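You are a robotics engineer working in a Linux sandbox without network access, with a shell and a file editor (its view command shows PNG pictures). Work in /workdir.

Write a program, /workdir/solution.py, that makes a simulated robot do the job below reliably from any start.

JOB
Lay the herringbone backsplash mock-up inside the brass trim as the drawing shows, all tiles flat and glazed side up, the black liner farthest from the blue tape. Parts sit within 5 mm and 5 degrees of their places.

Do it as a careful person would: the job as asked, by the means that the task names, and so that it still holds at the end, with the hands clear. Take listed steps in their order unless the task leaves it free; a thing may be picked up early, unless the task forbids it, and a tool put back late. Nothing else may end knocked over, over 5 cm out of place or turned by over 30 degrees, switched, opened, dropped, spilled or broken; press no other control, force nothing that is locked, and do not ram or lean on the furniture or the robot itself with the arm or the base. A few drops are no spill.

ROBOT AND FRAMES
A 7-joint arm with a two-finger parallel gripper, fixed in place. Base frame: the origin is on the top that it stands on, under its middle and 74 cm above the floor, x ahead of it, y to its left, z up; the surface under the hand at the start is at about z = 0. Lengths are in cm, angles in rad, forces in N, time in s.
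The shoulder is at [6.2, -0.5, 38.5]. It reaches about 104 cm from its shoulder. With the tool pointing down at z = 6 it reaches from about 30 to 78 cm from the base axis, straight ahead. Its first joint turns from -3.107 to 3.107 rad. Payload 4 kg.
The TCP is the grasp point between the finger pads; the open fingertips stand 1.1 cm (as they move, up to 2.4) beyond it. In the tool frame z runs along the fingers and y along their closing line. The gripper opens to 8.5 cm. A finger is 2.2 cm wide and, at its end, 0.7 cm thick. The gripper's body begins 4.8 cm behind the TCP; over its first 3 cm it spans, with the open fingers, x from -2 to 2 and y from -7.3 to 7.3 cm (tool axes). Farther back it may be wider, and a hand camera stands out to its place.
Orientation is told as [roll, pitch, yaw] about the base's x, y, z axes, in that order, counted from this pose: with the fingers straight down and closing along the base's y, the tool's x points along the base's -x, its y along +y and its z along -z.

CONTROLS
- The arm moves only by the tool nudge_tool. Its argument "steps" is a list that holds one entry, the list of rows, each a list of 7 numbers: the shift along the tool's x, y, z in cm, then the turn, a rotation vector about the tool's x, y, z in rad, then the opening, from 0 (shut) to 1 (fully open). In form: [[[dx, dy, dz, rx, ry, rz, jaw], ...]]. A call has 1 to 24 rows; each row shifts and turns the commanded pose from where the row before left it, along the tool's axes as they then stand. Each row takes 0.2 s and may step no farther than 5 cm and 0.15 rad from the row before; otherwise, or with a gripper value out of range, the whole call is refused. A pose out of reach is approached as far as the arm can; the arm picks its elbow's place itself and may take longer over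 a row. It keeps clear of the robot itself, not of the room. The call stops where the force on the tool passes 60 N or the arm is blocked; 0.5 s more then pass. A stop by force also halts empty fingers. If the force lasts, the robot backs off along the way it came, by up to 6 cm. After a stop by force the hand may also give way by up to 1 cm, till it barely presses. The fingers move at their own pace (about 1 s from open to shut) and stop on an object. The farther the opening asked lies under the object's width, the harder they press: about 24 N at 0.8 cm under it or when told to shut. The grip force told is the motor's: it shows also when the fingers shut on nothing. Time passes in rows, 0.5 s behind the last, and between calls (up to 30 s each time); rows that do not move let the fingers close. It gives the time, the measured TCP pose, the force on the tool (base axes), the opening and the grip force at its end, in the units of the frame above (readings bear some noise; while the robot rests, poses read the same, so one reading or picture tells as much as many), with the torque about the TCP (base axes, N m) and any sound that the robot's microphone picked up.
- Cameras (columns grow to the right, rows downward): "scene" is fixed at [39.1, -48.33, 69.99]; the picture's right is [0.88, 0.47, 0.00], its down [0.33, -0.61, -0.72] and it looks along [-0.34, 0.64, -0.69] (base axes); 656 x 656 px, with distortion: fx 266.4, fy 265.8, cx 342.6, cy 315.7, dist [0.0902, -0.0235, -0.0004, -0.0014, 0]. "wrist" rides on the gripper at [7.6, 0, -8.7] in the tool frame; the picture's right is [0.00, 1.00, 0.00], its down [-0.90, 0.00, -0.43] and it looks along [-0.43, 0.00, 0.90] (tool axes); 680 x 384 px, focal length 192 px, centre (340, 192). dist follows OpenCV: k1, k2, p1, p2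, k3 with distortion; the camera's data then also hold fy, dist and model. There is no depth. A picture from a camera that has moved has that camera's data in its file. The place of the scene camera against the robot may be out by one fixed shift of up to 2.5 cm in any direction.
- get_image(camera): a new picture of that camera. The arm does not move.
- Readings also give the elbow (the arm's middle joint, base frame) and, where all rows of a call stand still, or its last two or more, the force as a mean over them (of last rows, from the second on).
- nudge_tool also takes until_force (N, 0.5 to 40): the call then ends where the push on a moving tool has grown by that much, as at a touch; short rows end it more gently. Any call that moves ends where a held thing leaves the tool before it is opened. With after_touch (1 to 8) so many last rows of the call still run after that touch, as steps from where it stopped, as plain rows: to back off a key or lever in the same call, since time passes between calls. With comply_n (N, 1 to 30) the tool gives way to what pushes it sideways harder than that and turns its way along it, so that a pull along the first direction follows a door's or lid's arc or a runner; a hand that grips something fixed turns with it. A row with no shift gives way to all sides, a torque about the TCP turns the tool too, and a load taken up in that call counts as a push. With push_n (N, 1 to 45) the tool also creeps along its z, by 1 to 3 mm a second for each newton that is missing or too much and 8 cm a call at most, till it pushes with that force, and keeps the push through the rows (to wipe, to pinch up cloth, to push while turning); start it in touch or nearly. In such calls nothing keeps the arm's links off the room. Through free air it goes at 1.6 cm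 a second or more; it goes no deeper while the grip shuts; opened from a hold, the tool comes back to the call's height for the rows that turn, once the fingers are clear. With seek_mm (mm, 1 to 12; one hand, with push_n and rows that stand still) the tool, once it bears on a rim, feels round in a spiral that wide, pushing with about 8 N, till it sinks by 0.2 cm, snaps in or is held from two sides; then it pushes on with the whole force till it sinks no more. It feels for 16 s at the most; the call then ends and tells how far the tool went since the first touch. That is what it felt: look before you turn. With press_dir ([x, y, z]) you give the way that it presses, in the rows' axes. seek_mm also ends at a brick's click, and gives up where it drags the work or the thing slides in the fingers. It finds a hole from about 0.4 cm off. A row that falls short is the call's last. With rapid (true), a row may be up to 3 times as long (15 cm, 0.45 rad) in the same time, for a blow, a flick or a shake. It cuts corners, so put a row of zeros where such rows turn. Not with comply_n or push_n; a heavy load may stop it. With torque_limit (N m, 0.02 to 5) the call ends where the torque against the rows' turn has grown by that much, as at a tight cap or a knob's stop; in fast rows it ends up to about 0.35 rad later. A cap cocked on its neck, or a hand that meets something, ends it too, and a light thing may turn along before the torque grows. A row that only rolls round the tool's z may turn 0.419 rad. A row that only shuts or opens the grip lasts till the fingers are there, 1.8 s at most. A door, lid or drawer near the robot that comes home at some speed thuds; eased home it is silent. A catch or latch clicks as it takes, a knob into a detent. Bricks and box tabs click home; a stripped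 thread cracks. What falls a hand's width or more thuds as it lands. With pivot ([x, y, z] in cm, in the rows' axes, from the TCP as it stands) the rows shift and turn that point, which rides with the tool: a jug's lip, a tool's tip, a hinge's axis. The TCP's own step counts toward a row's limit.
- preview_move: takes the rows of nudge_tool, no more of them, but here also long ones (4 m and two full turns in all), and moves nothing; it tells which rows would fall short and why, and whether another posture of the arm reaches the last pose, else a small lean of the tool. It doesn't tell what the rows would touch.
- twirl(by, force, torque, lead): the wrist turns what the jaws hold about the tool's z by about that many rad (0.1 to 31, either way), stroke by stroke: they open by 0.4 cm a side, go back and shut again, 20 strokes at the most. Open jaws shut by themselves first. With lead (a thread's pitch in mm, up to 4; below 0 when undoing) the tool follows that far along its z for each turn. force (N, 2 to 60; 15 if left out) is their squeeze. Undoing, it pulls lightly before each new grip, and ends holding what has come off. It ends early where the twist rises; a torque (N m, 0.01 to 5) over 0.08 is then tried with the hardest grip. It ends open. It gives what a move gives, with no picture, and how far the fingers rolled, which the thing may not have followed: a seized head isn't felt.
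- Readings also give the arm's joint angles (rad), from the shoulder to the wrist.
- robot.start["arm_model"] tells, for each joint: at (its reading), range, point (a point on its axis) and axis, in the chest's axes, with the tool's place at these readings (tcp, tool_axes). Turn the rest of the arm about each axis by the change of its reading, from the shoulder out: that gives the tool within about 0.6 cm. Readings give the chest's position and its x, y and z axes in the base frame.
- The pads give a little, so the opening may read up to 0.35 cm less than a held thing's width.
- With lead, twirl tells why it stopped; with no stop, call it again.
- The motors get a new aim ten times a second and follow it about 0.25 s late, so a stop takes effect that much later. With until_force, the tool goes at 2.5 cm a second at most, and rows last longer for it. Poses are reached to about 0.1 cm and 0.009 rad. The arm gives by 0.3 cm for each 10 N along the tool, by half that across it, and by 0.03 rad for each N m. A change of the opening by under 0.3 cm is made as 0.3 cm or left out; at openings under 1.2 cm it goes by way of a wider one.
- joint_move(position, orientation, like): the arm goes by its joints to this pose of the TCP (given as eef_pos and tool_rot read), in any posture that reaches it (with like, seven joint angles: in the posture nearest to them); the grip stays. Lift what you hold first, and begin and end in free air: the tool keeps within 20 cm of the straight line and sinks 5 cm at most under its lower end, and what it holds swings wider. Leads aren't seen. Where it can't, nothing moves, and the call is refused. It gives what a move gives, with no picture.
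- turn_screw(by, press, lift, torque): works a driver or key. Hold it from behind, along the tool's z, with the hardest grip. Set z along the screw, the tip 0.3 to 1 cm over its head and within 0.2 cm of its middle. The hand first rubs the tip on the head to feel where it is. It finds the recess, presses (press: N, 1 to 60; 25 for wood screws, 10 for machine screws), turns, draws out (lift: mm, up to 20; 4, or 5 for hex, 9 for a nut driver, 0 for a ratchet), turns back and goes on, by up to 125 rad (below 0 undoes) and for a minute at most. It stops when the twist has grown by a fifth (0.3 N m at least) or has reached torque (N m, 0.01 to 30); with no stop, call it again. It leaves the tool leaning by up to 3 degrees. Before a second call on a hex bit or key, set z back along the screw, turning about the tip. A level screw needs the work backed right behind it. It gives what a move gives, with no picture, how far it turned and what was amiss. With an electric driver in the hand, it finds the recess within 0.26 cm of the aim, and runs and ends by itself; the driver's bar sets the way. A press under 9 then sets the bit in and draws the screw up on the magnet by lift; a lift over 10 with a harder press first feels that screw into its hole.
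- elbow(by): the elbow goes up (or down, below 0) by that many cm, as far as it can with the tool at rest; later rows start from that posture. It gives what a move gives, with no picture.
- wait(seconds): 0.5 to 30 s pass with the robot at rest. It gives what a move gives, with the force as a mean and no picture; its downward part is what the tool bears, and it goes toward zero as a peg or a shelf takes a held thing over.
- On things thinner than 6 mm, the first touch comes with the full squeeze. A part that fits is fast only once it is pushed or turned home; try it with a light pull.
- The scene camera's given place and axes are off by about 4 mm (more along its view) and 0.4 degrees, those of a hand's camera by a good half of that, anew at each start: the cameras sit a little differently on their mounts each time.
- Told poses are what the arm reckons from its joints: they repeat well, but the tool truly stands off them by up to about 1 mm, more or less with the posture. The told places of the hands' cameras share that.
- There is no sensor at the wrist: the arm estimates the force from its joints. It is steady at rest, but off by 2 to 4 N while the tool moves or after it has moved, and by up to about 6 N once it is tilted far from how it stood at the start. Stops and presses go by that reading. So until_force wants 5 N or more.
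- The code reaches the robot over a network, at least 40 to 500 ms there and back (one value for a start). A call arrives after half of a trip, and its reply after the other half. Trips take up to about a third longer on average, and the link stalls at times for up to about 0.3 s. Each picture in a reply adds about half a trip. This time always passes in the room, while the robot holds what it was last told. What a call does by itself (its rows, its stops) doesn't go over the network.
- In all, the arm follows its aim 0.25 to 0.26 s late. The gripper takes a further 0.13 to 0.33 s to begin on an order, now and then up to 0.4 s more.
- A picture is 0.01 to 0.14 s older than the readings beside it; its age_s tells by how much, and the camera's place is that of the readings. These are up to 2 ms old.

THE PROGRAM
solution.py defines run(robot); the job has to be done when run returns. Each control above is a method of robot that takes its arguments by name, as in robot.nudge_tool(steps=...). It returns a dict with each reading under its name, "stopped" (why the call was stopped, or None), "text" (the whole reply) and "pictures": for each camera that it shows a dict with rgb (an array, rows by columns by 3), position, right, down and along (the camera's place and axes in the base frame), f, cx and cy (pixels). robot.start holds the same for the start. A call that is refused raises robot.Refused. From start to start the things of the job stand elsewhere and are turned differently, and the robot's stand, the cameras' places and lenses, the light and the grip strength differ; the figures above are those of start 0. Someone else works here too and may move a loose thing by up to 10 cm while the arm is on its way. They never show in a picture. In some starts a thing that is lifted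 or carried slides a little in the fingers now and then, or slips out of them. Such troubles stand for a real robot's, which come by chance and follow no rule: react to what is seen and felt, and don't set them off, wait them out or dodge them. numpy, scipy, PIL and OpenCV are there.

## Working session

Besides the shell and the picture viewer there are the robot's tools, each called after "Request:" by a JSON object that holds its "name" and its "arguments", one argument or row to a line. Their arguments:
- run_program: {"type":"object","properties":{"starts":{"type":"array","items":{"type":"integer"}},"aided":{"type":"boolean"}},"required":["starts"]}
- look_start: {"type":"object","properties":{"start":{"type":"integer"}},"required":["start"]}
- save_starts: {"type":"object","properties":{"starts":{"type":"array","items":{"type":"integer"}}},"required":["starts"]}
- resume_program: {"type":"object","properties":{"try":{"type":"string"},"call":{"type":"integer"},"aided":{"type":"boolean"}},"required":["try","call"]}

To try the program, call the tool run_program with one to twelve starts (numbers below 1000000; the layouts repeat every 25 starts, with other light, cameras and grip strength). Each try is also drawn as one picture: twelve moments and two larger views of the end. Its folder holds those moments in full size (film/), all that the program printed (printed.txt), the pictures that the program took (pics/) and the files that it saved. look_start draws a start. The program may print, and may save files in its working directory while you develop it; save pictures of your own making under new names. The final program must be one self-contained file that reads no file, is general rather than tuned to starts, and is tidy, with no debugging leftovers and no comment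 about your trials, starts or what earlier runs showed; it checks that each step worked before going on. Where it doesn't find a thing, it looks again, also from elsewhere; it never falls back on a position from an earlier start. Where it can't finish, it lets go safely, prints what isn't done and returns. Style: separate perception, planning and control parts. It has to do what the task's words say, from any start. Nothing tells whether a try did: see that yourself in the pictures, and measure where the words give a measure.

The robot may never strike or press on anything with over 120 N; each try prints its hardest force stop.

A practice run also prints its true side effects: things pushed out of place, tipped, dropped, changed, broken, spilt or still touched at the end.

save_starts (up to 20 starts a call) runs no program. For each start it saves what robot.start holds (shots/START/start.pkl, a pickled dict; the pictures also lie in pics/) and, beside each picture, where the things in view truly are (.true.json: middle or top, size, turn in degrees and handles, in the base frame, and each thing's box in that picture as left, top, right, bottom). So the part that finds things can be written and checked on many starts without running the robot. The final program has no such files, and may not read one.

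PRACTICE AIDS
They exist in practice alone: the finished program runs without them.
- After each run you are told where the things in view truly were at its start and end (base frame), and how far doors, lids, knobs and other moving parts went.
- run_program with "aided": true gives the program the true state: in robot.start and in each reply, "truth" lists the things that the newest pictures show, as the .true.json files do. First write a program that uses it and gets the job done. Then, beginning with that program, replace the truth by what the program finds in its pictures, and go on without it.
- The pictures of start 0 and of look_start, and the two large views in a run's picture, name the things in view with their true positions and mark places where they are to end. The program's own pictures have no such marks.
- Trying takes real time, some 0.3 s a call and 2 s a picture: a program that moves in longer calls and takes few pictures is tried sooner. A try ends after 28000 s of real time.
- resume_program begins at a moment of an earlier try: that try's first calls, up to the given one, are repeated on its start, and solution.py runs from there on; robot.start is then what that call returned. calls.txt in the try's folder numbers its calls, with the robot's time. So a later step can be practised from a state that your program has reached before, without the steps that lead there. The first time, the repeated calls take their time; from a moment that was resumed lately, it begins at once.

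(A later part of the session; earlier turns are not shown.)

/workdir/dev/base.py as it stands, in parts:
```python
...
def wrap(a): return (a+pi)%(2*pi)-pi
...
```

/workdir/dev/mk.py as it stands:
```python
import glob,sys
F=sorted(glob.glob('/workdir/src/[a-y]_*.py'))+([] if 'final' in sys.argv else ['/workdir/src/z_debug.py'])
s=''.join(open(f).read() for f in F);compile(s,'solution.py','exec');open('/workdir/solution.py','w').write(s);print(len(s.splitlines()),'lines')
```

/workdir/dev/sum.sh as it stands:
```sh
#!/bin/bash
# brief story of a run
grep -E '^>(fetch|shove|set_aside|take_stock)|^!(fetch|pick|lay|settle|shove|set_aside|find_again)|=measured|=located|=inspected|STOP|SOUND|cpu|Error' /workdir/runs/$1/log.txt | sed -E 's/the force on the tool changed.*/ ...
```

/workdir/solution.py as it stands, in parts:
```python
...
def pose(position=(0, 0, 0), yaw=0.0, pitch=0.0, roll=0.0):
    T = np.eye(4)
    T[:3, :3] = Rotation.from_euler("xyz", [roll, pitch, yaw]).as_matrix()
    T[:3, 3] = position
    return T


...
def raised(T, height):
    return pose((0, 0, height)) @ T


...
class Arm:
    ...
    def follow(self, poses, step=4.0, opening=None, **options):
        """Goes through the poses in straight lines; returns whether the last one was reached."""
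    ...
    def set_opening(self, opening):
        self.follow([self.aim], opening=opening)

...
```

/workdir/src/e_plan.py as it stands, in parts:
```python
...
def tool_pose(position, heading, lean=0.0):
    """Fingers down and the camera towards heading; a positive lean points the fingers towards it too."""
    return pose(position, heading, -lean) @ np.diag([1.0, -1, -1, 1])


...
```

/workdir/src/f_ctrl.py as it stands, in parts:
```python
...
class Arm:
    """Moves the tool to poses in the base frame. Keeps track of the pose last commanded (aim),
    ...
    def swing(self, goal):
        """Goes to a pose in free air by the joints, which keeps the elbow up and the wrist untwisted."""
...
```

View /workdir/runs/013_start100/film.png

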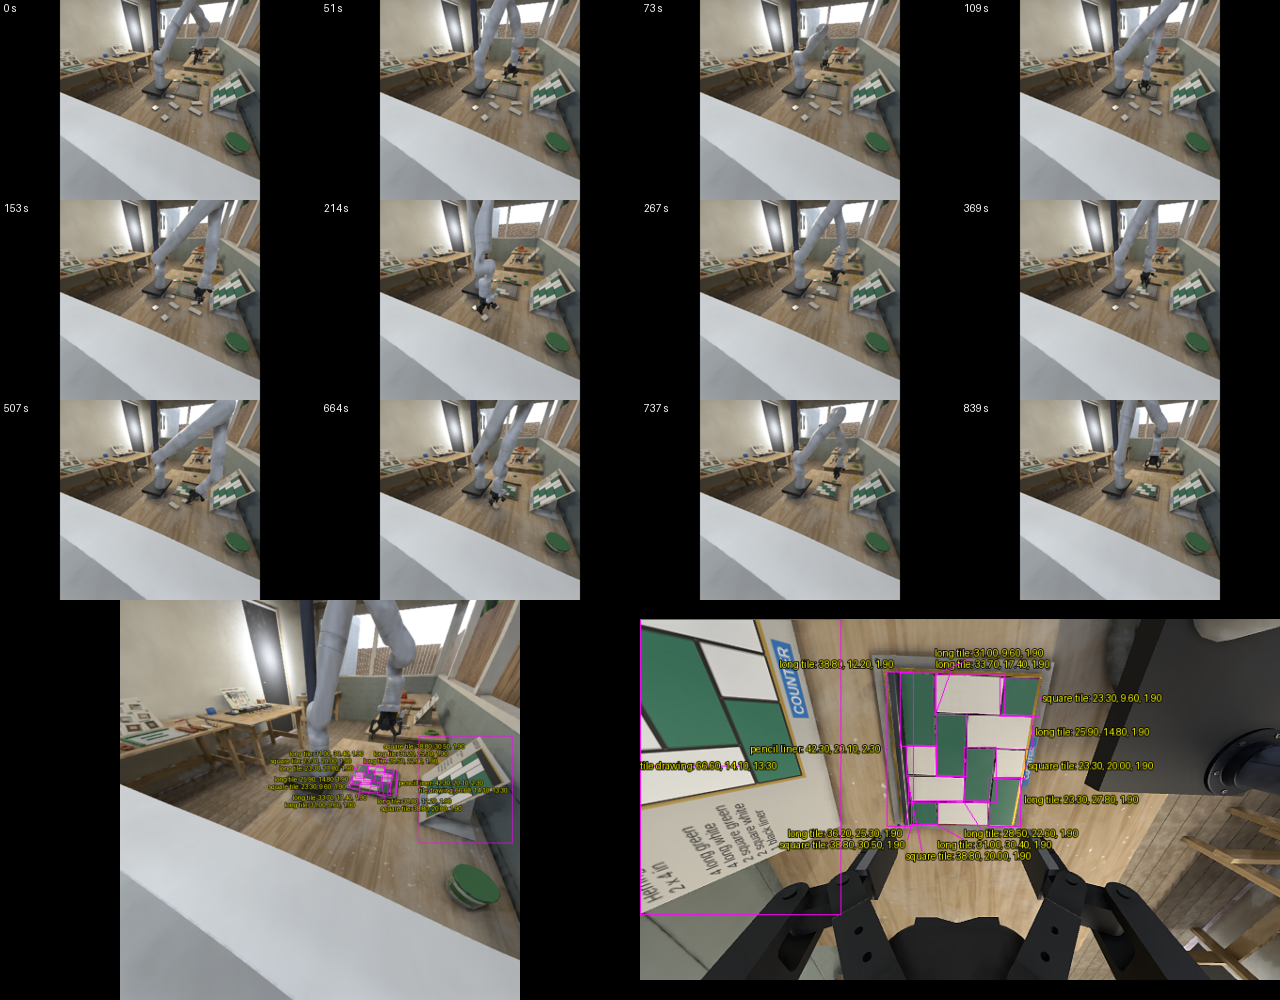

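```bash
cd /workdir; ls runs/013_start100; for r in 104 100 117; do echo == $r; dev/sum.sh 013_start$r 110; done
```

```text
calls.txt
film
film.png
log.txt
pics
printed.txt
solution.py
views.pkl
world.pkl
== 104
>take_stock
  #27 nudge t64 14 [22.71, -22.64, 3.67] F [0.0, 4.0, 1.0] o 0.00 j 0.0 0.0 -0.1 -0.0 STOP stopped in row 10: 
>fetch slot green-long<-7.79 -8.62 1.20|0.0 0.0 0.0>
=measured <-7.48 -3.08 1.20|0.0 0.0 -180.0>
>shove green-long<25.78 -15.15 2.47|0.0 0.0 45.1> [-3.7, 4.14, -0.0] to <24.73 -13.66 3.40|0.0 2.9 -45.0> o6.0
=measured <-7.58 -8.70 1.20|0.0 0.0 -179.8>
>shove green-long<21.88 -11.10 2.47|0.0 0.0 45.2> [0.19, 0.1, 0.0] to <18.20 -15.55 4.04|0.0 11.5 -45.0> o0.0
=measured <-7.89 -8.73 1.20|0.0 0.0 179.9>
>fetch slot white-square<-0.05 -8.62 1.20|0.0 0.0 0.0>
=measured <0.30 -3.10 1.20|0.0 0.0 89.9>
>shove white-square<20.27 -20.64 2.47|0.0 0.0 -45.1> [-3.66, 4.15, -0.0] to <19.28 -19.15 3.85|0.0 2.9 -45.0> 
=measured <0.14 -8.67 1.20|0.0 0.0 89.9>
>fetch slot white-long<-10.37 -0.88 1.20|0.0 0.0 90.0>
=measured <-10.45 -1.00 1.20|0.0 0.0 90.3>
>fetch slot green-long<-2.63 -3.46 1.20|0.0 0.0 0.0>
=measured <-2.47 -1.47 1.20|0.0 0.0 -0.2>
>shove green-long<23.38 -19.83 2.47|0.0 0.0 -135.1> [-1.29, 1.52, -0.0] to <24.67 -20.89 3.35|0.0 0.0 -45.0> o
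=measured <-2.56 -3.47 1.20|0.0 0.0 -0.0>
>fetch slot white-long<5.11 -6.04 1.20|0.0 0.0 90.0>
=measured <5.28 -4.03 1.20|0.0 0.0 90.1>
>shove white-long<16.09 -23.50 2.47|0.0 0.0 -44.9> [-1.3, 1.54, -0.0] to <19.22 -26.38 3.80|0.0 0.0 -45.0> o2.
=measured <5.18 -6.12 1.20|0.0 0.0 90.1>
>fetch slot green-square<10.27 -8.62 1.20|0.0 0.0 0.0>
=measured <10.20 -6.66 1.20|0.0 0.0 -0.1>
>shove green-square<10.75 -25.13 2.47|0.0 0.0 -135.1> [-1.43, 1.34, 0.0] to <11.90 -26.37 3.80|0.0 0.0 -45.0> 
=measured <10.26 -8.58 1.20|0.0 0.0 -0.3>
>fetch slot green-square<-10.37 6.86 1.20|0.0 0.0 0.0>
  #269 joint t428  [48.06, 0.97, 7.62] F [-0.0, 4.0, -0.0] o 3.59 j 0.0 -0.0 0.4 0.3 STOP the held thing left 
!lay Setback('a part slipped out of the fingers')
!fetch Setback('a part slipped out of the fingers')
=located True green-square<47.97 1.90 1.20|0.0 0.0 16.0>
>fetch slot green-square<-10.37 6.86 1.20|0.0 0.0 0.0>
=measured <-10.33 6.88 1.20|0.0 0.0 90.2>
>fetch slot white-long<-5.21 4.28 1.20|0.0 0.0 90.0>
=measured <-5.18 4.23 1.20|0.0 0.0 90.0>
>fetch slot green-long<2.53 1.70 1.20|0.0 0.0 0.0>
  #341 joint t518  [33.41, -18.31, 7.56] F [2.0, 6.0, 1.0] o 3.63 j -0.0 0.0 0.2 -0.7 STOP the held thing left
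!lay Setback('a part slipped out of the fingers')
!fetch Setback('a part slipped out of the fingers')
=located True green-long<33.85 -18.16 3.67|-4.0 1.0 110.6>
>set_aside
=inspected 0.00,-0.17 -0.11,-0.05 -0.12,-0.08 -0.11,-0.04 -0.07,-0.07 -0.00,0.08 0.02,0.04 0.05,-0.03
>fetch slot green-long<2.53 1.70 1.20|0.0 0.0 0.0>
=measured <2.53 1.71 1.20|0.0 0.0 0.1>
>fetch slot white-long<10.27 -0.88 1.20|0.0 0.0 90.0>
=measured <10.35 -0.87 1.20|0.0 0.0 90.0>
>fetch slot white-square<-0.05 6.86 1.20|0.0 0.0 0.0>
!pick Setback('the grip missed')
!fetch Setback('the grip missed')
=located True white-square<4.76 -65.29 1.20|0.0 0.0 94.5>
>fetch slot white-square<-0.05 6.86 1.20|0.0 0.0 0.0>
  #458 joint t688  [13.87, -32.07, 7.6] F [-2.0, 4.0, 1.0] o 3.63 j 0.0 -0.0 0.2 0.1 STOP the held thing left 
!lay Setback('a part slipped out of the fingers')
!fetch Setback('a part slipped out of the fingers')
=located True white-square<9.94 -36.77 1.20|0.0 0.0 20.2>
=inspected -0.17,-0.16 -0.10,-0.04 -0.13,-0.08 -0.08,-0.07 -0.07,-0.06 0.00,-0.05 -0.10,0.05 -0.07,-0.03 -0.06
>fetch slot white-square<-0.05 6.86 1.20|0.0 0.0 0.0>
  #486 nudge t736 2 [9.92, -36.79, 7.7] F [1.0, 4.0, 0.0] o 3.63 j 0.0 -0.1 0.3 -1.3 STOP stopped in row 2: th
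!lay Setback('a part slipped out of the fingers')
!fetch Setback('a part slipped out of the fingers')
=located True white-square<10.13 -36.67 1.20|0.0 0.0 111.4>
>fetch slot white-square<-0.05 6.86 1.20|0.0 0.0 0.0>
=measured <-0.14 6.91 1.20|0.0 0.0 90.4>
>fetch slot green-long<7.69 6.86 1.20|0.0 0.0 0.0>
=measured <7.68 6.91 1.20|0.0 0.0 -0.2>
>fetch slot black-liner<0.00 10.24 2.00|0.0 0.0 0.0>
=measured <0.00 10.45 2.00|0.0 0.0 -0.0>
>shove black-liner<30.07 -30.01 3.27|0.0 0.0 -135.0> [-0.15, 0.15, -0.0] to <31.27 -31.20 3.95|0.0 0.0 -45.0> 
=measured <-0.01 10.45 2.00|0.0 0.0 -0.0>
>shove black-liner<30.08 -30.00 3.27|0.0 0.0 -135.0> [-0.15, 0.14, 0.0] to <31.27 -31.20 3.95|0.0 0.0 -45.0> o
=measured <-0.06 10.46 2.00|0.0 0.0 0.0>
=inspected -0.17,-0.18 -0.10,-0.08 -0.13,-0.09 -0.07,-0.13 -0.07,-0.09 0.00,-0.09 -0.10,0.04 -0.09,-0.06 -0.03
cpu 39.04
== 100
>take_stock
  #26 nudge t66 14 [32.03, 20.13, 3.66] F [-0.0, 0.0, 1.0] o 0.00 j 0.0 0.1 0.0 -0.1 STOP stopped in row 11: f
>fetch slot green-square<10.37 -8.62 1.20|0.0 0.0 0.0>
!pick Setback('the grip missed')
!fetch Setback('the grip missed')
=located True green-square<16.74 65.57 1.20|0.0 0.0 21.7>
>fetch slot green-square<10.37 -8.62 1.20|0.0 0.0 0.0>
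=measured <10.06 -3.12 1.20|0.0 0.0 -179.9>
>shove green-square<28.88 10.07 2.49|0.0 0.0 90.1> [-5.5, -0.31, 0.0] to <27.15 9.76 3.88|0.0 2.9 0.0> o2.9
=measured <10.25 -8.69 1.20|0.0 0.0 -179.9>
>fetch slot white-long<10.37 -0.88 1.20|0.0 0.0 90.0>
=measured <10.38 -0.91 1.20|0.0 0.0 89.7>
>fetch slot white-long<5.21 -6.04 1.20|0.0 0.0 90.0>
=measured <5.19 -5.97 1.20|0.0 0.0 89.8>
>fetch slot white-square<0.05 -8.62 1.20|0.0 0.0 0.0>
  #147 joint t222  [28.16, -23.97, 7.48] F [-1.0, 1.0, -0.0] o 3.63 j 0.0 0.0 0.1 0.6 STOP the held thing left
!lay Setback('a part slipped out of the fingers')
!fetch Setback('a part slipped out of the fingers')
=located True white-square<28.31 -21.73 1.20|0.0 0.0 167.5>
>fetch slot white-square<0.05 -8.62 1.20|0.0 0.0 0.0>
=measured <-0.02 -8.70 1.20|0.0 0.0 -179.4>
>fetch slot green-long<-7.69 -8.62 1.20|0.0 0.0 0.0>
=measured <-7.83 -8.65 1.20|0.0 0.0 180.0>
>fetch slot green-long<-2.53 -3.46 1.20|0.0 0.0 0.0>
  #217 joint t310  [13.38, 39.74, 7.7] F [-0.0, 0.0, -2.0] o 3.63 j 0.0 -0.0 0.3 -0.9 STOP the held thing left
!lay Setback('a part slipped out of the fingers')
!fetch Setback('a part slipped out of the fingers')
=located True green-long<13.55 39.63 1.20|0.0 0.0 23.6>
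>fetch slot green-long<-2.53 -3.46 1.20|0.0 0.0 0.0>
!pick Setback('a part has been moved')
!fetch Setback('a part has been moved')
=located True green-long<14.62 48.29 1.20|0.0 0.0 23.2>
>fetch slot green-long<-2.53 -3.46 1.20|0.0 0.0 0.0>
=measured <-2.59 -3.48 1.20|0.0 0.0 179.9>
>fetch slot green-long<2.63 1.70 1.20|0.0 0.0 0.0>
=measured <2.52 1.65 1.20|0.0 0.0 -179.3>
>fetch slot green-long<7.79 6.86 1.20|0.0 0.0 0.0>
=measured <7.64 6.88 1.20|0.0 0.0 179.7>
>fetch slot white-square<0.05 6.86 1.20|0.0 0.0 0.0>
>set_aside
>fetch slot white-square<0.05 6.86 1.20|0.0 0.0 0.0>
=measured <0.02 6.83 1.20|0.0 0.0 90.1>
>fetch slot white-long<-5.11 4.28 1.20|0.0 0.0 90.0>
>set_aside
>fetch slot white-long<-5.11 4.28 1.20|0.0 0.0 90.0>
  #390 joint t522  [38.02, 21.75, 7.47] F [-0.0, 2.0, -1.0] o 3.63 j 0.0 -0.0 0.3 -0.6 STOP the held thing lef
!lay Setback('a part slipped out of the fingers')
!fetch Setback('a part slipped out of the fingers')
=located True white-long<37.71 25.96 2.49|0.0 0.0 171.4>
=located True white-long<37.68 25.95 2.49|0.0 0.0 171.3>
>shove white-long<37.68 25.95 2.49|0.0 0.0 171.3> [-0.99, 0.15, 0.0] to <42.87 25.16 4.42|0.0 0.0 -8.7> o2.9
>set_aside
=inspected 0.03,-0.13 0.02,-0.05 -0.04,-0.07 -0.11,-0.09 -0.22,-0.11 -0.12,-0.05 -0.15,-0.04 0.07,0.04 -0.05,-
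>fetch slot white-long<-5.11 4.28 1.20|0.0 0.0 90.0>
=measured <-5.17 4.24 1.20|0.0 0.0 89.5>
>fetch slot white-long<-10.27 -0.88 1.20|0.0 0.0 90.0>
>set_aside
>fetch slot white-long<-10.27 -0.88 1.20|0.0 0.0 90.0>
=measured <-10.36 -0.76 1.20|0.0 0.0 89.7>
>fetch slot green-square<-10.27 6.86 1.20|0.0 0.0 0.0>
>set_aside
>fetch slot green-square<-10.27 6.86 1.20|0.0 0.0 0.0>
  #540 joint t737  [37.51, 44.55, 7.65] F [-0.0, 0.0, -1.0] o 3.63 j -0.0 0.0 0.7 -0.4 STOP the held thing lef
!lay Setback('a part slipped out of the fingers')
!fetch Setback('a part slipped out of the fingers')
=located True green-square<36.85 45.35 1.20|0.0 0.0 124.2>
>fetch slot green-square<-10.27 6.86 1.20|0.0 0.0 0.0>
=measured <-10.47 6.77 1.20|0.0 0.0 90.2>
>fetch slot black-liner<0.00 10.24 2.00|0.0 0.0 0.0>
=measured <-0.06 10.39 2.00|0.0 0.0 -179.8>
=inspected 0.04,-0.19 0.03,-0.10 -0.02,-0.08 -0.10,-0.10 -0.21,-0.15 -0.04,-0.09 -0.04,-0.06 0.09,-0.02 -0.03,
cpu 55.72
== 117
>take_stock
  #27 nudge t61 14 [16.63, -24.9, 3.67] F [-1.0, -1.0, 2.0] o 0.00 j 0.0 0.1 -0.2 -0.1 STOP stopped in row 10:
>fetch slot green-long<-7.79 -8.62 1.20|0.0 0.0 0.0>
=measured <-7.39 1.95 1.20|0.0 0.0 -0.0>
>shove green-long<22.24 -18.76 2.47|0.0 0.0 -135.1> [-7.18, 7.76, -0.0] to <17.88 -13.83 3.53|0.0 11.5 -45.0> 
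=measured <-7.64 -8.80 1.20|0.0 0.0 -0.3>
>fetch slot white-square<-0.05 -8.62 1.20|0.0 0.0 0.0>
!pick Setback('the grip missed')
!fetch Setback('the grip missed')
=located True white-square<0.61 -63.73 1.20|0.0 0.0 43.2>
>fetch slot white-square<-0.05 -8.62 1.20|0.0 0.0 0.0>
  #96 joint t172  [15.54, -31.58, 7.63] F [-2.0, 0.0, 1.0] o 3.64 j -0.0 0.0 0.2 0.2 STOP the held thing left 
!lay Setback('a part slipped out of the fingers')
!fetch Setback('a part slipped out of the fingers')
=located True white-square<15.17 -31.73 2.47|0.0 0.0 26.2>
>set_aside
=inspected 0.14,-0.04
>fetch slot white-square<-0.05 -8.62 1.20|0.0 0.0 0.0>
=measured <0.40 0.50 1.20|0.0 0.0 89.9>
>shove white-square<15.70 -23.24 2.47|0.0 0.0 -45.1> [-6.13, 6.78, -0.0] to <12.39 -19.29 3.94|0.0 8.6 -45.0> 
=measured <0.10 -8.63 1.20|0.0 0.0 90.2>
>fetch slot white-long<-10.37 -0.88 1.20|0.0 0.0 90.0>
=measured <-10.42 2.15 1.20|0.0 0.0 89.6>
>shove white-long<24.52 -16.75 2.47|0.0 0.0 -45.4> [-2.18, 2.1, 0.0] to <26.77 -19.07 3.80|0.0 0.0 -45.0> o2.9
=measured <-10.34 -0.91 1.20|0.0 0.0 89.7>
>fetch slot green-long<-2.63 -3.46 1.20|0.0 0.0 0.0>
=measured <-2.11 1.18 1.20|0.0 0.0 0.2>
>shove green-long<17.96 -21.95 2.47|0.0 0.0 -134.8> [-2.91, 3.65, -0.0] to <17.69 -20.94 3.40|0.0 2.9 -45.0> o
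=measured <-2.29 -3.47 1.20|0.0 0.0 0.1>
>shove green-long<14.81 -18.53 2.47|0.0 0.0 -134.9> [0.24, 0.23, 0.0] to <10.47 -22.87 3.90|0.0 -5.7 45.0> o2.
=measured <-2.66 -3.45 1.20|0.0 0.0 -0.1>
>fetch slot white-long<5.11 -6.04 1.20|0.0 0.0 90.0>
=measured <5.26 -2.46 1.20|0.0 0.0 90.1>
>shove white-long<10.17 -24.58 2.47|0.0 0.0 -44.9> [-2.42, 2.64, -0.0] to <12.17 -26.36 3.80|0.0 0.0 -45.0> o2
=measured <5.23 -6.07 1.20|0.0 0.0 90.1>
>fetch slot green-square<10.27 -8.62 1.20|0.0 0.0 0.0>
=measured <10.30 -6.47 1.20|0.0 0.0 0.1>
>shove green-square<3.77 -25.30 2.47|0.0 0.0 -135.0> [-1.49, 1.54, -0.0] to <4.85 -26.34 3.80|0.0 0.0 -45.0> o
=measured <10.22 -8.55 1.20|0.0 0.0 0.1>
>fetch slot green-square<-10.37 6.86 1.20|0.0 0.0 0.0>
=measured <-10.55 7.01 1.20|0.0 0.0 90.2>
>fetch slot white-long<-5.21 4.28 1.20|0.0 0.0 90.0>
=measured <-5.21 4.30 1.20|0.0 0.0 89.4>
>fetch slot green-long<2.53 1.70 1.20|0.0 0.0 0.0>
=measured <2.62 1.75 1.20|0.0 0.0 -0.1>
>fetch slot white-long<10.27 -0.88 1.20|0.0 0.0 90.0>
=measured <10.38 -0.89 1.20|0.0 0.0 90.2>
>fetch slot white-square<-0.05 6.86 1.20|0.0 0.0 0.0>
=measured <-0.10 7.15 1.20|0.0 0.0 89.9>
>shove white-square<20.75 -27.59 2.47|0.0 0.0 -45.2> [-0.24, 0.17, 0.0] to <23.10 -30.00 4.40|0.0 0.0 -45.0> o
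=measured <-0.09 6.91 1.20|0.0 0.0 90.0>
>fetch slot green-long<7.69 6.86 1.20|0.0 0.0 0.0>
=measured <7.60 6.94 1.20|0.0 0.0 -0.0>
>fetch slot black-liner<0.00 10.24 2.00|0.0 0.0 0.0>
=measured <0.05 10.39 2.00|0.0 0.0 -0.1>
=inspected -0.11,-0.06 -0.07,-0.01 -0.12,0.03 -0.11,-0.01 -0.07,-0.03 -0.03,-0.04 -0.10,0.07 -0.09,0.00 0.00,0
cpu 27.38
```

```bash
cd /workdir && for r in 104 100 117; do echo == $r; grep -n -B16 -A12 "^!pick Setback('the grip missed" runs/013_start$r/log.txt | grep -v ' pic ' | cut -c1-170 | head -22; done
```

```text
== 104
887-  #430 joint t651  [3.72, -50.19, 10.65] F [1.0, 3.0, -0.0] o 6.51 j 0.0 -0.0 0.7 0.5  
888-  #431 joint t654  [4.73, -65.42, 9.85] F [1.0, 4.0, -0.0] o 6.51 j 0.0 -0.0 1.1 0.1  
890->refresh
891-=seen 1
892-=approach white-square<4.79 -65.06 1.20|0.0 0.0 4.6> grip<4.79 -65.06 2.87|0.0 0.0 -85.4> o6.5 True
893-  #433 nudge t656 2 [4.82, -65.25, 5.07] F [1.0, 4.0, 0.0] o 6.51 j 0.0 -0.0 1.0 0.1  
895->confirm white-square<4.79 -65.06 1.20|0.0 0.0 4.6> 
896-   fit <0.04 -0.13 0.00|0.0 0.0 -0.1> 0.81
897-  #435 nudge t657 1 [4.78, -65.32, 2.94] F [-1.0, 6.0, -1.0] o 6.51 j 0.0 -0.0 1.0 0.1  
899->confirm white-square<4.84 -65.19 1.20|0.0 0.0 4.4> 
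900-   fit <-0.00 0.03 0.00|0.0 0.0 0.1> 1.00
901-  #437 nudge t659 1 [4.85, -65.58, 3.48] F [-0.0, 5.0, 4.0] o 3.63 j 0.0 -0.0 1.0 0.1  
902-  #438 nudge t661 1 [4.85, -65.55, 3.48] F [-1.0, 5.0, -2.0] o 6.51 j 0.0 -0.0 1.0 0.1  
903:!pick Setback('the grip missed')
904-!fetch Setback('the grip missed')
905->find_again white-square<4.83 -65.16 1.20|0.0 0.0 4.6>
906->locate white-square<4.83 -65.16 1.20|0.0 0.0 4.6>
907-  #439 nudge t662 2 [4.78, -65.36, 9.06] F [-1.0, 3.0, 0.0] o 8.53 j 0.0 -0.0 1.0 0.1  
908-  #440 joint t664  [4.73, -64.14, 16.49] F [0.0, 5.0, -1.0] o 8.53 j 0.0 -0.0 1.1 0.1  
910-  #442 nudge t665 2 [4.75, -64.15, 16.5] F [1.0, 5.0, -1.0] o 8.53 j 0.0 -0.0 1.1 0.1  
911-  #443 joint t667  [-7.19, -65.11, 16.49] F [0.0, 4.0, 2.0] o 8.53 j 0.0 -0.0 1.2 0.3  
913-   fit <-0.07 0.03 0.02|-1.0 0.6 1.2> 0.90
== 100
55-  #30 joint t71  [28.12, 50.55, 9.79] F [0.0, 2.0, -0.0] o 6.55 j -0.0 0.0 0.8 0.3  
56-  #31 joint t74  [16.78, 65.41, 9.81] F [-1.0, 0.0, -0.0] o 6.55 j -0.0 0.0 1.1 0.5  
58->refresh
59-=seen 2
60-=approach green-square<16.56 65.39 1.20|0.0 0.0 21.9> grip<16.56 65.39 2.87|0.0 0.0 111.9> o6.5 True
61-  #33 nudge t76 2 [16.59, 65.41, 4.89] F [0.0, 2.0, 0.0] o 6.55 j -0.0 0.0 1.0 0.5  
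63->confirm green-square<16.56 65.39 1.20|0.0 0.0 21.9> 
64-   fit <-0.02 -0.01 0.00|0.0 0.0 0.3> 1.00
65-  #35 nudge t78 1 [16.58, 65.42, 2.93] F [-0.0, 0.0, -0.0] o 6.55 j -0.0 0.1 1.0 0.5  
67->confirm green-square<16.54 65.38 1.20|0.0 0.0 22.2> 
68-   fit <0.00 0.07 0.00|0.0 0.0 0.1> 1.00
69-  #37 nudge t80 1 [16.52, 65.63, 3.46] F [-1.0, 1.0, 6.0] o 3.61 j -0.0 0.0 1.0 0.5  
70-  #38 nudge t82 1 [16.52, 65.59, 3.45] F [-1.0, 0.0, -1.0] o 6.55 j -0.0 0.1 1.0 0.5  
71:!pick Setback('the grip missed')
72-!fetch Setback('the grip missed')
73->find_again green-square<16.52 65.44 1.20|0.0 0.0 22.4>
74->locate green-square<16.52 65.44 1.20|0.0 0.0 22.4>
75-  #39 nudge t83 2 [16.55, 65.35, 8.89] F [-1.0, 1.0, -0.0] o 8.51 j -0.1 0.1 1.1 0.5  
76-  #40 joint t84  [16.89, 64.54, 16.62] F [-0.0, 1.0, -1.0] o 8.51 j -0.0 0.0 1.2 0.5  
78-  #42 nudge t85 2 [16.88, 64.56, 16.5] F [0.0, 1.0, -1.0] o 8.51 j -0.0 0.0 1.2 0.5  
79-  #43 joint t88  [9.2, 51.59, 16.57] F [-0.0, 2.0, 0.0] o 8.51 j -0.0 0.0 0.8 0.4  
81-   fit <0.08 -0.05 -0.04|0.8 0.5 0.6> 1.00
== 117
129-  #69 joint t135  [1.77, -48.23, 9.73] F [-1.0, 1.0, 1.0] o 6.51 j 0.0 -0.0 0.6 -0.7  
130-  #70 joint t138  [0.48, -63.51, 9.79] F [-1.0, 1.0, 1.0] o 6.51 j 0.0 -0.0 1.0 -0.7  
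132->refresh
133-=seen 2
134-=approach white-square<0.49 -63.37 1.20|0.0 0.0 133.3> grip<0.49 -63.37 2.87|0.0 0.0 -136.7> o6.5 True
135-  #72 nudge t139 3 [0.42, -63.44, 4.99] F [-1.0, 0.0, 1.0] o 6.51 j 0.0 -0.0 0.9 -0.7  
137->confirm white-square<0.49 -63.37 1.20|0.0 0.0 133.3> 
138-   fit <0.00 -0.04 0.00|0.0 0.0 0.2> 0.81
139-  #74 nudge t141 1 [0.44, -63.43, 2.94] F [-1.0, 0.0, 2.0] o 6.51 j 0.0 -0.0 0.9 -0.7  
141->confirm white-square<0.52 -63.34 1.20|0.0 0.0 133.5> 
142-   fit <-0.00 -0.02 0.00|0.0 0.0 -0.0> 0.81
143-  #76 nudge t143 1 [0.36, -63.62, 3.5] F [-1.0, 1.0, 6.0] o 3.64 j 0.0 -0.0 0.9 -0.7  
144-  #77 nudge t145 1 [0.37, -63.63, 3.49] F [0.0, 1.0, -0.0] o 6.51 j 0.0 -0.0 0.9 -0.7  
145:!pick Setback('the grip missed')
146-!fetch Setback('the grip missed')
147->find_again white-square<0.53 -63.33 1.20|0.0 0.0 133.4>
148->locate white-square<0.53 -63.33 1.20|0.0 0.0 133.4>
149-  #78 nudge t146 2 [0.42, -63.45, 8.93] F [-1.0, 0.0, 1.0] o 8.50 j 0.1 -0.1 1.0 -0.7  
150-  #79 joint t147  [1.24, -62.65, 16.52] F [-1.0, 0.0, 0.0] o 8.50 j 0.0 -0.0 1.1 -0.7  
152-  #81 nudge t149 2 [1.25, -62.65, 16.52] F [-1.0, 1.0, 0.0] o 8.50 j 0.0 -0.0 1.1 -0.7  
153-  #82 joint t151  [-0.49, -47.73, 16.53] F [-1.0, -2.0, 1.0] o 8.50 j 0.0 -0.0 0.7 -0.6  
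155-   fit <0.01 -0.10 0.10|0.8 0.7 1.0> 0.95
```

```bash
cd /workdir && cat > dev/grips.py <<'E'
import re,sys,glob,numpy as np
for d in sys.argv[1:]:
  for f in sorted(glob.glob('/workdir/runs/%s*/log.txt'%d)):
    L=[l for l in open(f).read().split('\n') if ' pic ' not in l]
    print(f.split('/')[3])
    for i,l in enumerate(L):
        if l.startswith('=approach'):
            mv=[];out='';ap=l
            for j in range(i+1,len(L)):
                m=L[j]
                if m.startswith('  #'): mv.append(m)
                if m.startswith('=held') or m.startswith('!pick'): break
            for k in range(j,len(L)):
                if L[k].startswith('!'): out=L[k][:45];break
                if L[k].startswith('>let_go'): break
            if len(mv)<3: print('  ',out);continue
            def p(m):
                a=re.findall(r'\[([^\]]*)\]',m);return np.array(eval(a[0])),np.array(eval(a[1])),float(re.search(r' o ([\d.]+)',m).group(1))
            (a,fa,_),(b,fb,o)=p(mv[1]),p(mv[2])
            g=re.search(r'grip<([^|]*)\|([^>]*)>',ap);gz=float(g.group(1).split()[2]);lean=float(g.group(2).split()[1])
            print('  %-13s r%3.0f lean%4.0f gz %.2f before %+.2f rise %+.2f dF %+.0f o %.2f %s'%(ap.split()[1].split('<')[0],np.hypot(a[0]-6,a[1]),lean,gz,a[2]-gz,b[2]-a[2],fb[2]-fa[2],o,out))
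E
python3 dev/grips.py 013; grep -n "^4[3][4-8]\b" runs/013_start104/calls.txt | cut -c1-300
```

```text
013_start100
  green-square  r 66 lean   0 gz 2.87 before +0.06 rise +0.53 dF +6 o 3.61 !pick Setback('the grip missed')
  green-square  r 66 lean   0 gz 2.87 before +0.00 rise +0.03 dF -1 o 5.13 
  white-long    r 39 lean   0 gz 2.87 before -0.02 rise +0.00 dF +1 o 5.13 
  white-long    r 40 lean   0 gz 2.87 before +0.00 rise +0.00 dF +0 o 5.13 
  white-square  r 33 lean   0 gz 2.87 before -0.10 rise +0.01 dF +0 o 5.13 !lay Setback('a part slipped out of the finge
  white-square  r 31 lean   0 gz 2.87 before -0.04 rise +0.05 dF +0 o 5.13 
  green-long    r 55 lean   0 gz 2.87 before -0.02 rise +0.03 dF +0 o 5.15 
  green-long    r 40 lean   0 gz 2.87 before -0.04 rise +0.08 dF -0 o 5.13 !lay Setback('a part slipped out of the finge
   !pick Setback('a part has been moved')
  green-long    r 49 lean   0 gz 2.87 before -0.02 rise +0.03 dF +0 o 5.15 
  green-long    r 57 lean   0 gz 2.87 before -0.02 rise +0.04 dF +0 o 5.15 
  green-long    r 66 lean   0 gz 2.87 before +0.01 rise +0.03 dF +1 o 5.13 
  white-square  r 23 lean   4 gz 2.40 before -0.06 rise +0.04 dF +0 o 5.15 
  white-square  r 30 lean   0 gz 2.87 before +0.01 rise +0.03 dF +0 o 5.13 
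  white-long    r 12 lean  26 gz 2.59 before +0.04 rise +0.01 dF -0 o 5.13 
  white-long    r 30 lean   0 gz 2.87 before -0.04 rise +0.01 dF +0 o 5.13 !lay Setback('a part slipped out of the finge
  white-long    r 38 lean -39 gz 3.84 before +0.06 rise +0.00 dF +2 o 5.15 
  white-long    r 60 lean   0 gz 2.87 before -0.04 rise +0.07 dF +1 o 5.13 
  white-long    r 23 lean   4 gz 2.40 before -0.03 rise +0.04 dF +1 o 5.13 
  white-long    r 30 lean   0 gz 2.87 before -0.06 rise +0.03 dF +1 o 5.15 
  green-square  r 72 lean  -4 gz 2.40 before -0.15 rise +0.04 dF -1 o 5.13 
  green-square  r 63 lean   0 gz 2.87 before -0.07 rise +0.07 dF +0 o 5.13 !lay Setback('a part slipped out of the finge
  green-square  r 55 lean   0 gz 2.87 before -0.10 rise +0.05 dF +0 o 5.13 
  black-liner   r 49 lean   0 gz 3.20 before -0.03 rise +0.03 dF +2 o 1.63 
013_start104
  green-long    r 41 lean   0 gz 2.87 before +0.01 rise +0.02 dF +0 o 5.12 
  white-square  r 48 lean   0 gz 2.87 before -0.07 rise +0.06 dF +0 o 5.12 
  white-long    r 48 lean   0 gz 2.87 before +0.00 rise +0.03 dF +1 o 5.12 
  green-long    r 32 lean   0 gz 2.87 before -0.01 rise +0.04 dF +0 o 5.12 
  white-long    r 35 lean   0 gz 2.87 before +0.00 rise +0.05 dF +0 o 5.12 
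  green-square  r 47 lean   0 gz 2.87 before +0.00 rise +0.05 dF +1 o 5.12 
  green-square  r 47 lean   0 gz 2.87 before +0.00 rise +0.05 dF +0 o 5.12 !lay Setback('a part slipped out of the finge
  green-square  r 42 lean   0 gz 2.87 before -0.03 rise +0.05 dF +1 o 5.12 
  white-long    r 50 lean   0 gz 2.87 before +0.01 rise +0.04 dF +1 o 5.12 
  green-long    r 57 lean   0 gz 2.87 before -0.04 rise +0.04 dF +0 o 5.12 !lay Setback('a part slipped out of the finge
  green-long    r 33 lean  -1 gz 4.94 before -0.05 rise +0.11 dF +0 o 5.17 
  green-long    r 39 lean   0 gz 2.87 before +0.00 rise +0.03 dF +1 o 5.12 
  white-long    r 51 lean   0 gz 2.87 before -0.02 rise +0.05 dF +0 o 5.12 
  white-square  r 65 lean   0 gz 2.87 before +0.07 rise +0.54 dF +5 o 3.63 !pick Setback('the grip missed')
  white-square  r 65 lean   0 gz 2.87 before -0.05 rise +0.05 dF +1 o 5.12 !lay Setback('a part slipped out of the finge
  white-square  r 37 lean   0 gz 2.87 before +0.05 rise +0.02 dF +1 o 5.12 !lay Setback('a part slipped out of the finge
  white-square  r 37 lean   0 gz 2.87 before +0.00 rise +0.04 dF +1 o 5.17 
  green-long    r 29 lean   0 gz 2.87 before -0.02 rise +0.03 dF +0 o 5.12 
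  black-liner   r 34 lean   0 gz 3.20 before -0.01 rise +0.02 dF +0 o 1.64 
013_start117
  green-long    r 35 lean   0 gz 2.87 before +0.00 rise +0.01 dF +1 o 5.11 
  white-square  r 64 lean   0 gz 2.87 before +0.07 rise +0.56 dF +4 o 3.64 !pick Setback('the grip missed')
  white-square  r 64 lean   0 gz 2.87 before +0.10 rise -0.01 dF +0 o 5.11 !lay Setback('a part slipped out of the finge
  white-square  r 33 lean   0 gz 3.74 before -0.08 rise +0.08 dF +0 o 5.11 
  white-square  r 57 lean   0 gz 2.87 before -0.02 rise +0.03 dF +0 o 5.11 
  white-long    r 40 lean   0 gz 2.87 before -0.03 rise +0.05 dF +1 o 5.11 
  green-long    r 34 lean   0 gz 2.87 before +0.00 rise +0.00 dF +1 o 5.11 
  white-long    r 38 lean   0 gz 2.87 before +0.02 rise -0.03 dF +0 o 5.11 
  green-square  r 32 lean   0 gz 2.87 before -0.04 rise +0.04 dF +1 o 5.11 
  green-square  r 50 lean   0 gz 2.87 before +0.00 rise +0.02 dF +0 o 5.14 
  white-long    r 49 lean   0 gz 2.87 before -0.02 rise +0.11 dF +2 o 5.11 
  green-long    r 46 lean   0 gz 2.87 before -0.03 rise +0.02 dF +0 o 5.14 
  white-long    r 58 lean   0 gz 2.87 before -0.04 rise +0.04 dF +0 o 5.11 
  white-square  r 64 lean   0 gz 2.87 before -0.01 rise +0.04 dF +0 o 5.11 
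  green-long    r 57 lean   0 gz 2.87 before +0.02 rise -0.01 dF +0 o 5.11 
  black-liner   r 27 lean   0 gz 3.20 before +0.00 rise +0.00 dF +0 o 1.65 
434:434 657.3 s nudge_tool
435:435 657.4 s get_image
436:436 659.0 s nudge_tool
437:437 660.9 s nudge_tool
438:438 662.3 s nudge_tool
```

```bash
cd /workdir && cp -r src src_v2 && python3 - <<'E'
import json,glob
f=sorted(glob.glob('/workdir/shots/0/pics/*wrist*.true.json')+glob.glob('/workdir/shots/0/*wrist*.true.json'))
print(f); print(open(f[0]).read()[:500])
E
cat > dev/exp_bite.py <<'E'

def run(robot):
    arm = Arm(robot)
    def truth(near):
        L = robot.get_image(camera="wrist")["truth"]
        L = L if isinstance(L, list) else L.get("wrist", L)
        c = [t for t in L if 'tile' in t['name'] and 'draw' not in t['name']]
        t = min(c, key=lambda t: np.linalg.norm(np.array(t['middle'][:2]) - near))
        return t
    near = np.array([37.4, 4.1])
    arm.swing(tool_pose((*near, 20), 0))
    t = truth(near); print(t)
E
cat src/a_head.py src/b_view.py src/c_fit.py src/d_things.py src/e_plan.py src/f_ctrl.py > /tmp/base.py; grep -n "truth" dev/lib.py | head
```

```text
['/workdir/shots/0/pics/000_wrist.true.json']
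{"time_s": 0.0, "things": [{"name": "long tile", "centre": [13.5, 39.8, 0.6], "size": [10.3, 5.1, 1.2], "yaw": 23.0, "tilt": 0, "foot_top_z": [0.0, 1.2]}, {"name": "long tile", "centre": [26.3, 53.5, 0.6], "size": [10.3, 5.1, 1.2], "yaw": -2.0, "tilt": 0, "foot_top_z": [0.0, 1.2]}, {"name": "long tile", "centre": [35.5, 46.0, 0.6], "size": [10.3, 5.1, 1.2], "yaw": 3.0, "tilt": 0, "foot_top_z": [0.0, 1.2], "box": [453, 0, 502, 59]}, {"name": "long tile", "centre": [52.5, 47.5, 0.6], "size": [10.3
17:    """{pic number: (View, info)} of a traced run, and the truth by pic number."""
18:    info,truth=pickle.load(open(f'/workdir/runs/{run}/views.pkl','rb'));P=pics(run)
19:    return {i['n']:(View(P[i['n']],i['opening'],i['mount'],i['screens']),i) for i in info if i['n']<len(P)},truth
```

```bash
cd /workdir && cat > dev/exp_bite.py <<'E'

def run(robot):
    arm = Arm(robot)
    def truth(near):
        L = robot.get_image(camera="wrist")["truth"]
        if isinstance(L, dict): L = L.get("things") or L.get("wrist")
        if isinstance(L, dict): L = L["things"]
        c = [t for t in L if t['name'] == 'long tile']
        return min(c, key=lambda t: np.linalg.norm(np.array(t['centre'][:2]) - near))
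    near = np.array([37.4, 4.1]); home = np.r_[near, 0]
    arm.swing(tool_pose((*near, 14), 0))
    out = []
    for b in [0.85, 0.9, 0.95, 1.0, 1.05] + [0.8, 0.55, 0.25] * 9:
        t = truth(near); near = np.array(t['centre'][:2]); yaw = wrap(np.radians(t['yaw']), np.pi)
        g = tool_pose((*near, b + 2.07), yaw)
        arm.follow([raised(g, 6), raised(g, 1), g, g], opening=6.5)
        z0 = arm.reading['eef_pos'][2]
        arm.set_opening(3.6)
        s = 'b%.2f z%+.2f o%.2f' % (b, z0 - g[2, 3], arm.opening)
        if arm.opening > 4.8:
            up = tool_pose((*home[:2], 7.7), -0.8)
            arm.follow([raised(g, 2), raised(g, 7.7 - g[2, 3])])
            n = 0
            for k in range(2):
                for goal in (tool_pose((38, 12, 7.7), 0.2), up):
                    if arm.opening > 4.8: arm.swing(goal); n += 1
            if arm.opening > 4.8:
                t = truth(home[:2])
                s += ' dz%+.2f tilt%s off%.1f' % (t['centre'][2] - 0.6 - (arm.reading['eef_pos'][2] - g[2, 3]), t['tilt'], np.linalg.norm(np.array(t['centre'][:2]) - arm.reading['eef_pos'][:2]))
                arm.follow([raised(up, g[2, 3] - 7.7 + 0.7)])
                arm.follow([raised(up, g[2, 3] - 7.7 + 0.05)], step=0.2, until_force=6)
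            else: s += ' LOST%d' % n
        near = np.array(arm.reading['eef_pos'][:2])
        arm.set_opening(6.5); arm.follow([raised(arm.aim, 11 - arm.aim[2, 3])])
        out.append(s)
    open('exp.txt', 'w').write('\n'.join(out))
E
cat /tmp/base.py dev/exp_bite.py > solution.py
```

```text
(no output)
```

Request:
{"name": "run_program", "arguments": {
  "starts": [104],
  "aided": true
}}

```text
start 104: the program ran to its end; ended at 597 s after 358 calls; force stops 0; side effects: none; picture: runs/014_start104/film.png
truly, at the start (base frame, cm): long tile middle [37.4, 4.1, 0.6], turned -46.0 degrees; long tile middle [28.5, 18.7, 0.6], turned -167.0 degrees; long tile middle [46.5, -5.1, 0.6], turned -51.0 degrees; long tile middle [61.6, -12.0, 0.6], turned -22.0 degrees; long tile middle [-23.3, -41.8, 0.6], turned 24.0 degrees; long tile middle [-2.7, -34.0, 0.6], turned -63.0 degrees; long tile middle [13.3, -47.2, 0.6], turned 100.0 degrees; long tile middle [2.0, -50.2, 0.6], turned 132.0 degrees; square tile middle [53.0, 5.4, 0.6], turned 40.0 degrees; square tile middle [46.4, 24.4, 0.6], turned 155.0 degrees; square tile middle [-10.0, -45.2, 0.6], turned 165.0 degrees; square tile middle [4.8, -65.3, 0.6], turned -176.0 degrees; pencil liner middle [36.4, -10.5, 1.0], turned -42.0 degrees; tile drawing middle [47.4, -38.4, 13.3], turned -139.0 degrees
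truly, at the end (base frame, cm): long tile middle [37.4, 4.1, 0.6], turned -46.0 degrees; long tile middle [28.5, 18.7, 0.6], turned -167.0 degrees; long tile middle [46.5, -5.1, 0.6], turned -51.0 degrees; long tile middle [61.6, -12.0, 0.6], turned -22.0 degrees; long tile middle [-23.3, -41.8, 0.6], turned 24.0 degrees; long tile middle [-2.7, -34.0, 0.6], turned -63.0 degrees; long tile middle [13.3, -47.2, 0.6], turned 100.0 degrees; long tile middle [2.0, -50.2, 0.6], turned 132.0 degrees; square tile middle [53.0, 5.4, 0.6], turned 40.0 degrees; square tile middle [46.4, 24.4, 0.6], turned 155.0 degrees; square tile middle [-10.0, -45.2, 0.6], turned 165.0 degrees; square tile middle [4.8, -65.3, 0.6], turned -176.0 degrees; pencil liner middle [36.4, -10.5, 1.0], turned -42.0 degrees; tile drawing middle [47.4, -38.4, 13.3], turned -139.0 degrees
```

```bash
cd /workdir && python3 dev/mk.py; sort -s -k1,1 runs/014_start104/exp.txt
```

```text
1602 lines
b0.25 z+0.00 o5.12 dz-0.02 tilt0 off0.1
b0.25 z-0.03 o5.17 dz+0.04 tilt0 off0.0
b0.25 z+0.00 o5.17 dz-0.03 tilt0 off0.1
b0.25 z+0.00 o5.12 dz-0.07 tilt0 off0.0
b0.25 z-0.02 o5.17 dz-0.04 tilt0 off0.0
b0.25 z+0.00 o5.12 dz+0.00 tilt0 off0.1
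b0.25 z+0.00 o5.12 dz-0.07 tilt0 off0.1
b0.25 z+0.04 o5.12 dz-0.11 tilt0 off0.1
b0.25 z+0.00 o5.12 dz+0.01 tilt0 off0.1
b0.55 z+0.02 o5.17 dz-0.32 tilt0 off0.0
b0.55 z+0.00 o5.12 dz-0.01 tilt0 off0.1
b0.55 z-0.12 o5.12 dz+0.12 tilt0 off0.0
b0.55 z-0.03 o5.12 dz-0.06 tilt0 off0.0
b0.55 z+0.01 o5.12 dz-0.03 tilt0 off0.1
b0.55 z+0.00 o5.12 LOST0
b0.55 z+0.02 o5.17 dz-0.02 tilt0 off0.0
b0.55 z-0.03 o5.12 dz+0.03 tilt0 off0.0
b0.55 z-0.01 o5.12 dz-0.02 tilt0 off0.1
b0.80 z-0.07 o5.12 LOST2
b0.80 z-0.02 o5.12 dz+0.00 tilt0 off0.0
b0.80 z+0.03 o3.59
b0.80 z+0.02 o5.12 LOST0
b0.80 z-0.01 o5.12 dz+0.02 tilt0 off0.1
b0.80 z-0.01 o5.12 dz-0.01 tilt0 off0.1
b0.80 z-0.01 o5.17 dz+0.03 tilt0 off0.1
b0.80 z-0.02 o5.17 dz-0.03 tilt0 off0.0
b0.80 z-0.07 o5.12 dz+0.04 tilt0 off0.1
b0.85 z-0.05 o5.12 dz+0.06 tilt0 off0.0
b0.90 z-0.02 o3.49
b0.95 z-0.06 o3.63
b1.00 z-0.07 o3.44
b1.05 z+0.00 o3.28
```

```bash
cd /workdir && cat > dev/exp_bite.py <<'E'

def run(robot):
    arm = Arm(robot)
    def truth():
        L = robot.get_image(camera="wrist")["truth"]
        if isinstance(L, dict): L = L.get("things") or L.get("wrist")
        if isinstance(L, dict): L = L["things"]
        return [t for t in L if 'liner' in t['name']][0]
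    home = np.array([36.4, -10.5]); hy = np.radians(-42)
    arm.swing(tool_pose((*home, 14), 0))
    out = []
    for b in [0.9, 1.0, 1.1, 1.2, 1.35, 1.5] + [0.8, 0.3] * 13 + [0.31] * 3:
        t = truth(); c = np.array(t['centre'][:2]); yaw = wrap(np.radians(t['yaw']), np.pi)
        if t['tilt'] > 20: out.append('tipped ' + str(t)); break
        g = tool_pose((*c, b + 2.4), yaw) @ pose((2.5, 0, 0))
        arm.follow([raised(g, 6), raised(g, 1), g, g], opening=3.0)
        z0 = arm.reading['eef_pos'][2]
        arm.set_opening(0.1)
        s = 'b%.2f z%+.2f o%.2f' % (b, z0 - g[2, 3], arm.opening)
        if arm.opening > 1.0 and b < 0.85:
            up = tool_pose((*home, 8.3), hy) @ pose((2.5, 0, 0))
            arm.follow([raised(g, 2), raised(g, 8.3 - g[2, 3])])
            n = 0
            for k in range(2):
                for goal in (tool_pose((33, -20, 8.3), hy + 0.3), up):
                    if arm.opening > 1.0: arm.swing(goal); n += 1
            if arm.opening > 1.0:
                t = truth()
                s += ' o%.2f dz%+.2f tilt%s off%.1f' % (arm.opening, t['centre'][2] - 1.0 - (arm.reading['eef_pos'][2] - g[2, 3]), t['tilt'], np.linalg.norm(np.array(t['centre'][:2]) - arm.reading['eef_pos'][:2]))
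                if b != 0.31:
                    arm.follow([raised(up, g[2, 3] - 8.3 + 0.7)], until_force=8)
                    arm.follow([raised(up, g[2, 3] - 8.3 + 0.05)], step=0.2, until_force=8)
            else: s += ' LOST%d' % n
        arm.set_opening(3); arm.follow([raised(arm.aim, 13 - arm.aim[2, 3])])
        out.append(s)
    open('exp.txt', 'w').write('\n'.join(out))
E
cat /tmp/base.py dev/exp_bite.py > solution.py
```

```text
(no output)
```

Request:
{"name": "run_program", "arguments": {
  "starts": [104],
  "aided": true
}}

```text
start 104: the program ran to its end; ended at 662 s after 402 calls; force stops 0; side effects: none; picture: runs/015_start104/film.png
truly, at the start (base frame, cm): long tile middle [37.4, 4.1, 0.6], turned -46.0 degrees; long tile middle [28.5, 18.7, 0.6], turned -167.0 degrees; long tile middle [46.5, -5.1, 0.6], turned -51.0 degrees; long tile middle [61.6, -12.0, 0.6], turned -22.0 degrees; long tile middle [-23.3, -41.8, 0.6], turned 24.0 degrees; long tile middle [-2.7, -34.0, 0.6], turned -63.0 degrees; long tile middle [13.3, -47.2, 0.6], turned 100.0 degrees; long tile middle [2.0, -50.2, 0.6], turned 132.0 degrees; square tile middle [53.0, 5.4, 0.6], turned 40.0 degrees; square tile middle [46.4, 24.4, 0.6], turned 155.0 degrees; square tile middle [-10.0, -45.2, 0.6], turned 165.0 degrees; square tile middle [4.8, -65.3, 0.6], turned -176.0 degrees; pencil liner middle [36.4, -10.5, 1.0], turned -42.0 degrees; tile drawing middle [47.4, -38.4, 13.3], turned -139.0 degrees
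truly, at the end (base frame, cm): long tile middle [37.4, 4.1, 0.6], turned -46.0 degrees; long tile middle [28.5, 18.7, 0.6], turned -167.0 degrees; long tile middle [46.5, -5.1, 0.6], turned -51.0 degrees; long tile middle [61.6, -12.0, 0.6], turned -22.0 degrees; long tile middle [-23.3, -41.8, 0.6], turned 24.0 degrees; long tile middle [-2.7, -34.0, 0.6], turned -63.0 degrees; long tile middle [13.3, -47.2, 0.6], turned 100.0 degrees; long tile middle [2.0, -50.2, 0.6], turned 132.0 degrees; square tile middle [53.0, 5.4, 0.6], turned 40.0 degrees; square tile middle [46.4, 24.4, 0.6], turned 155.0 degrees; square tile middle [-10.0, -45.2, 0.6], turned 165.0 degrees; square tile middle [4.8, -65.3, 0.6], turned -176.0 degrees; pencil liner middle [36.5, -10.6, 1.0], turned -42.0 degrees; tile drawing middle [47.4, -38.4, 13.3], turned -139.0 degrees; filler spreader middle [80.3, -14.0, 0.8], turned -115.0 degrees
```

```bash
cd /workdir && python3 dev/mk.py; cat runs/015_start104/exp.txt
```

```text
1602 lines
b0.90 z+0.01 o1.64
b1.00 z+0.01 o1.64
b1.10 z-0.03 o1.60
b1.20 z-0.02 o1.55
b1.35 z+0.00 o1.51
b1.50 z+0.00 o0.00
b0.80 z-0.04 o1.64 o1.64 dz-0.14 tilt2 off2.5
b0.30 z+0.02 o1.64 o1.64 dz+0.01 tilt0 off2.4
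b0.80 z+0.01 o1.64 o1.64 dz-0.15 tilt1 off2.5
b0.30 z-0.03 o1.64 o1.64 dz+0.07 tilt0 off2.4
b0.80 z+0.00 o1.64 o1.64 dz+0.06 tilt0 off2.5
b0.30 z+0.02 o1.64 o1.64 dz+0.02 tilt0 off2.5
b0.80 z-0.01 o1.64 o1.64 dz+0.06 tilt0 off2.6
b0.30 z-0.01 o1.64 o1.64 dz-0.03 tilt0 off2.5
b0.80 z+0.01 o1.64 o1.64 dz-0.06 tilt0 off2.4
b0.30 z-0.01 o1.64 o1.64 dz+0.09 tilt0 off2.5
b0.80 z-0.01 o1.64 o1.64 dz-0.03 tilt0 off2.5
b0.30 z-0.01 o1.64 o1.64 dz-0.01 tilt0 off2.5
b0.80 z+0.02 o1.64 o1.64 dz-0.02 tilt0 off2.4
b0.30 z+0.01 o1.64 o1.64 dz+0.04 tilt0 off2.5
b0.80 z+0.03 o1.64 o1.64 dz-0.04 tilt0 off2.4
b0.30 z-0.01 o1.64 o1.64 dz+0.02 tilt0 off2.5
b0.80 z-0.01 o1.64 o1.64 dz-0.04 tilt0 off2.5
b0.30 z-0.06 o1.64 o1.64 dz-0.34 tilt3 off2.5
b0.80 z+0.00 o1.64 o1.64 dz+0.01 tilt0 off2.6
b0.30 z-0.03 o1.64 o1.64 dz+0.02 tilt0 off2.5
b0.80 z+0.00 o1.64 o1.64 dz+0.01 tilt0 off2.5
b0.30 z+0.00 o1.64 o1.64 dz-0.13 tilt1 off2.5
b0.80 z+0.02 o1.64 o1.64 dz-0.19 tilt1 off2.5
b0.30 z+0.01 o1.64 o1.64 dz+0.08 tilt0 off2.5
b0.80 z-0.01 o1.64 o1.64 dz-0.30 tilt2 off2.5
b0.30 z-0.03 o1.64 o1.64 dz+0.02 tilt0 off2.5
b0.31 z+0.02 o1.64 o1.64 dz-0.02 tilt0 off2.5
b0.31 z-0.04 o1.64 o1.64 dz-0.00 tilt0 off2.4
b0.31 z+0.00 o1.64 o1.64 dz+0.04 tilt0 off2.5
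```

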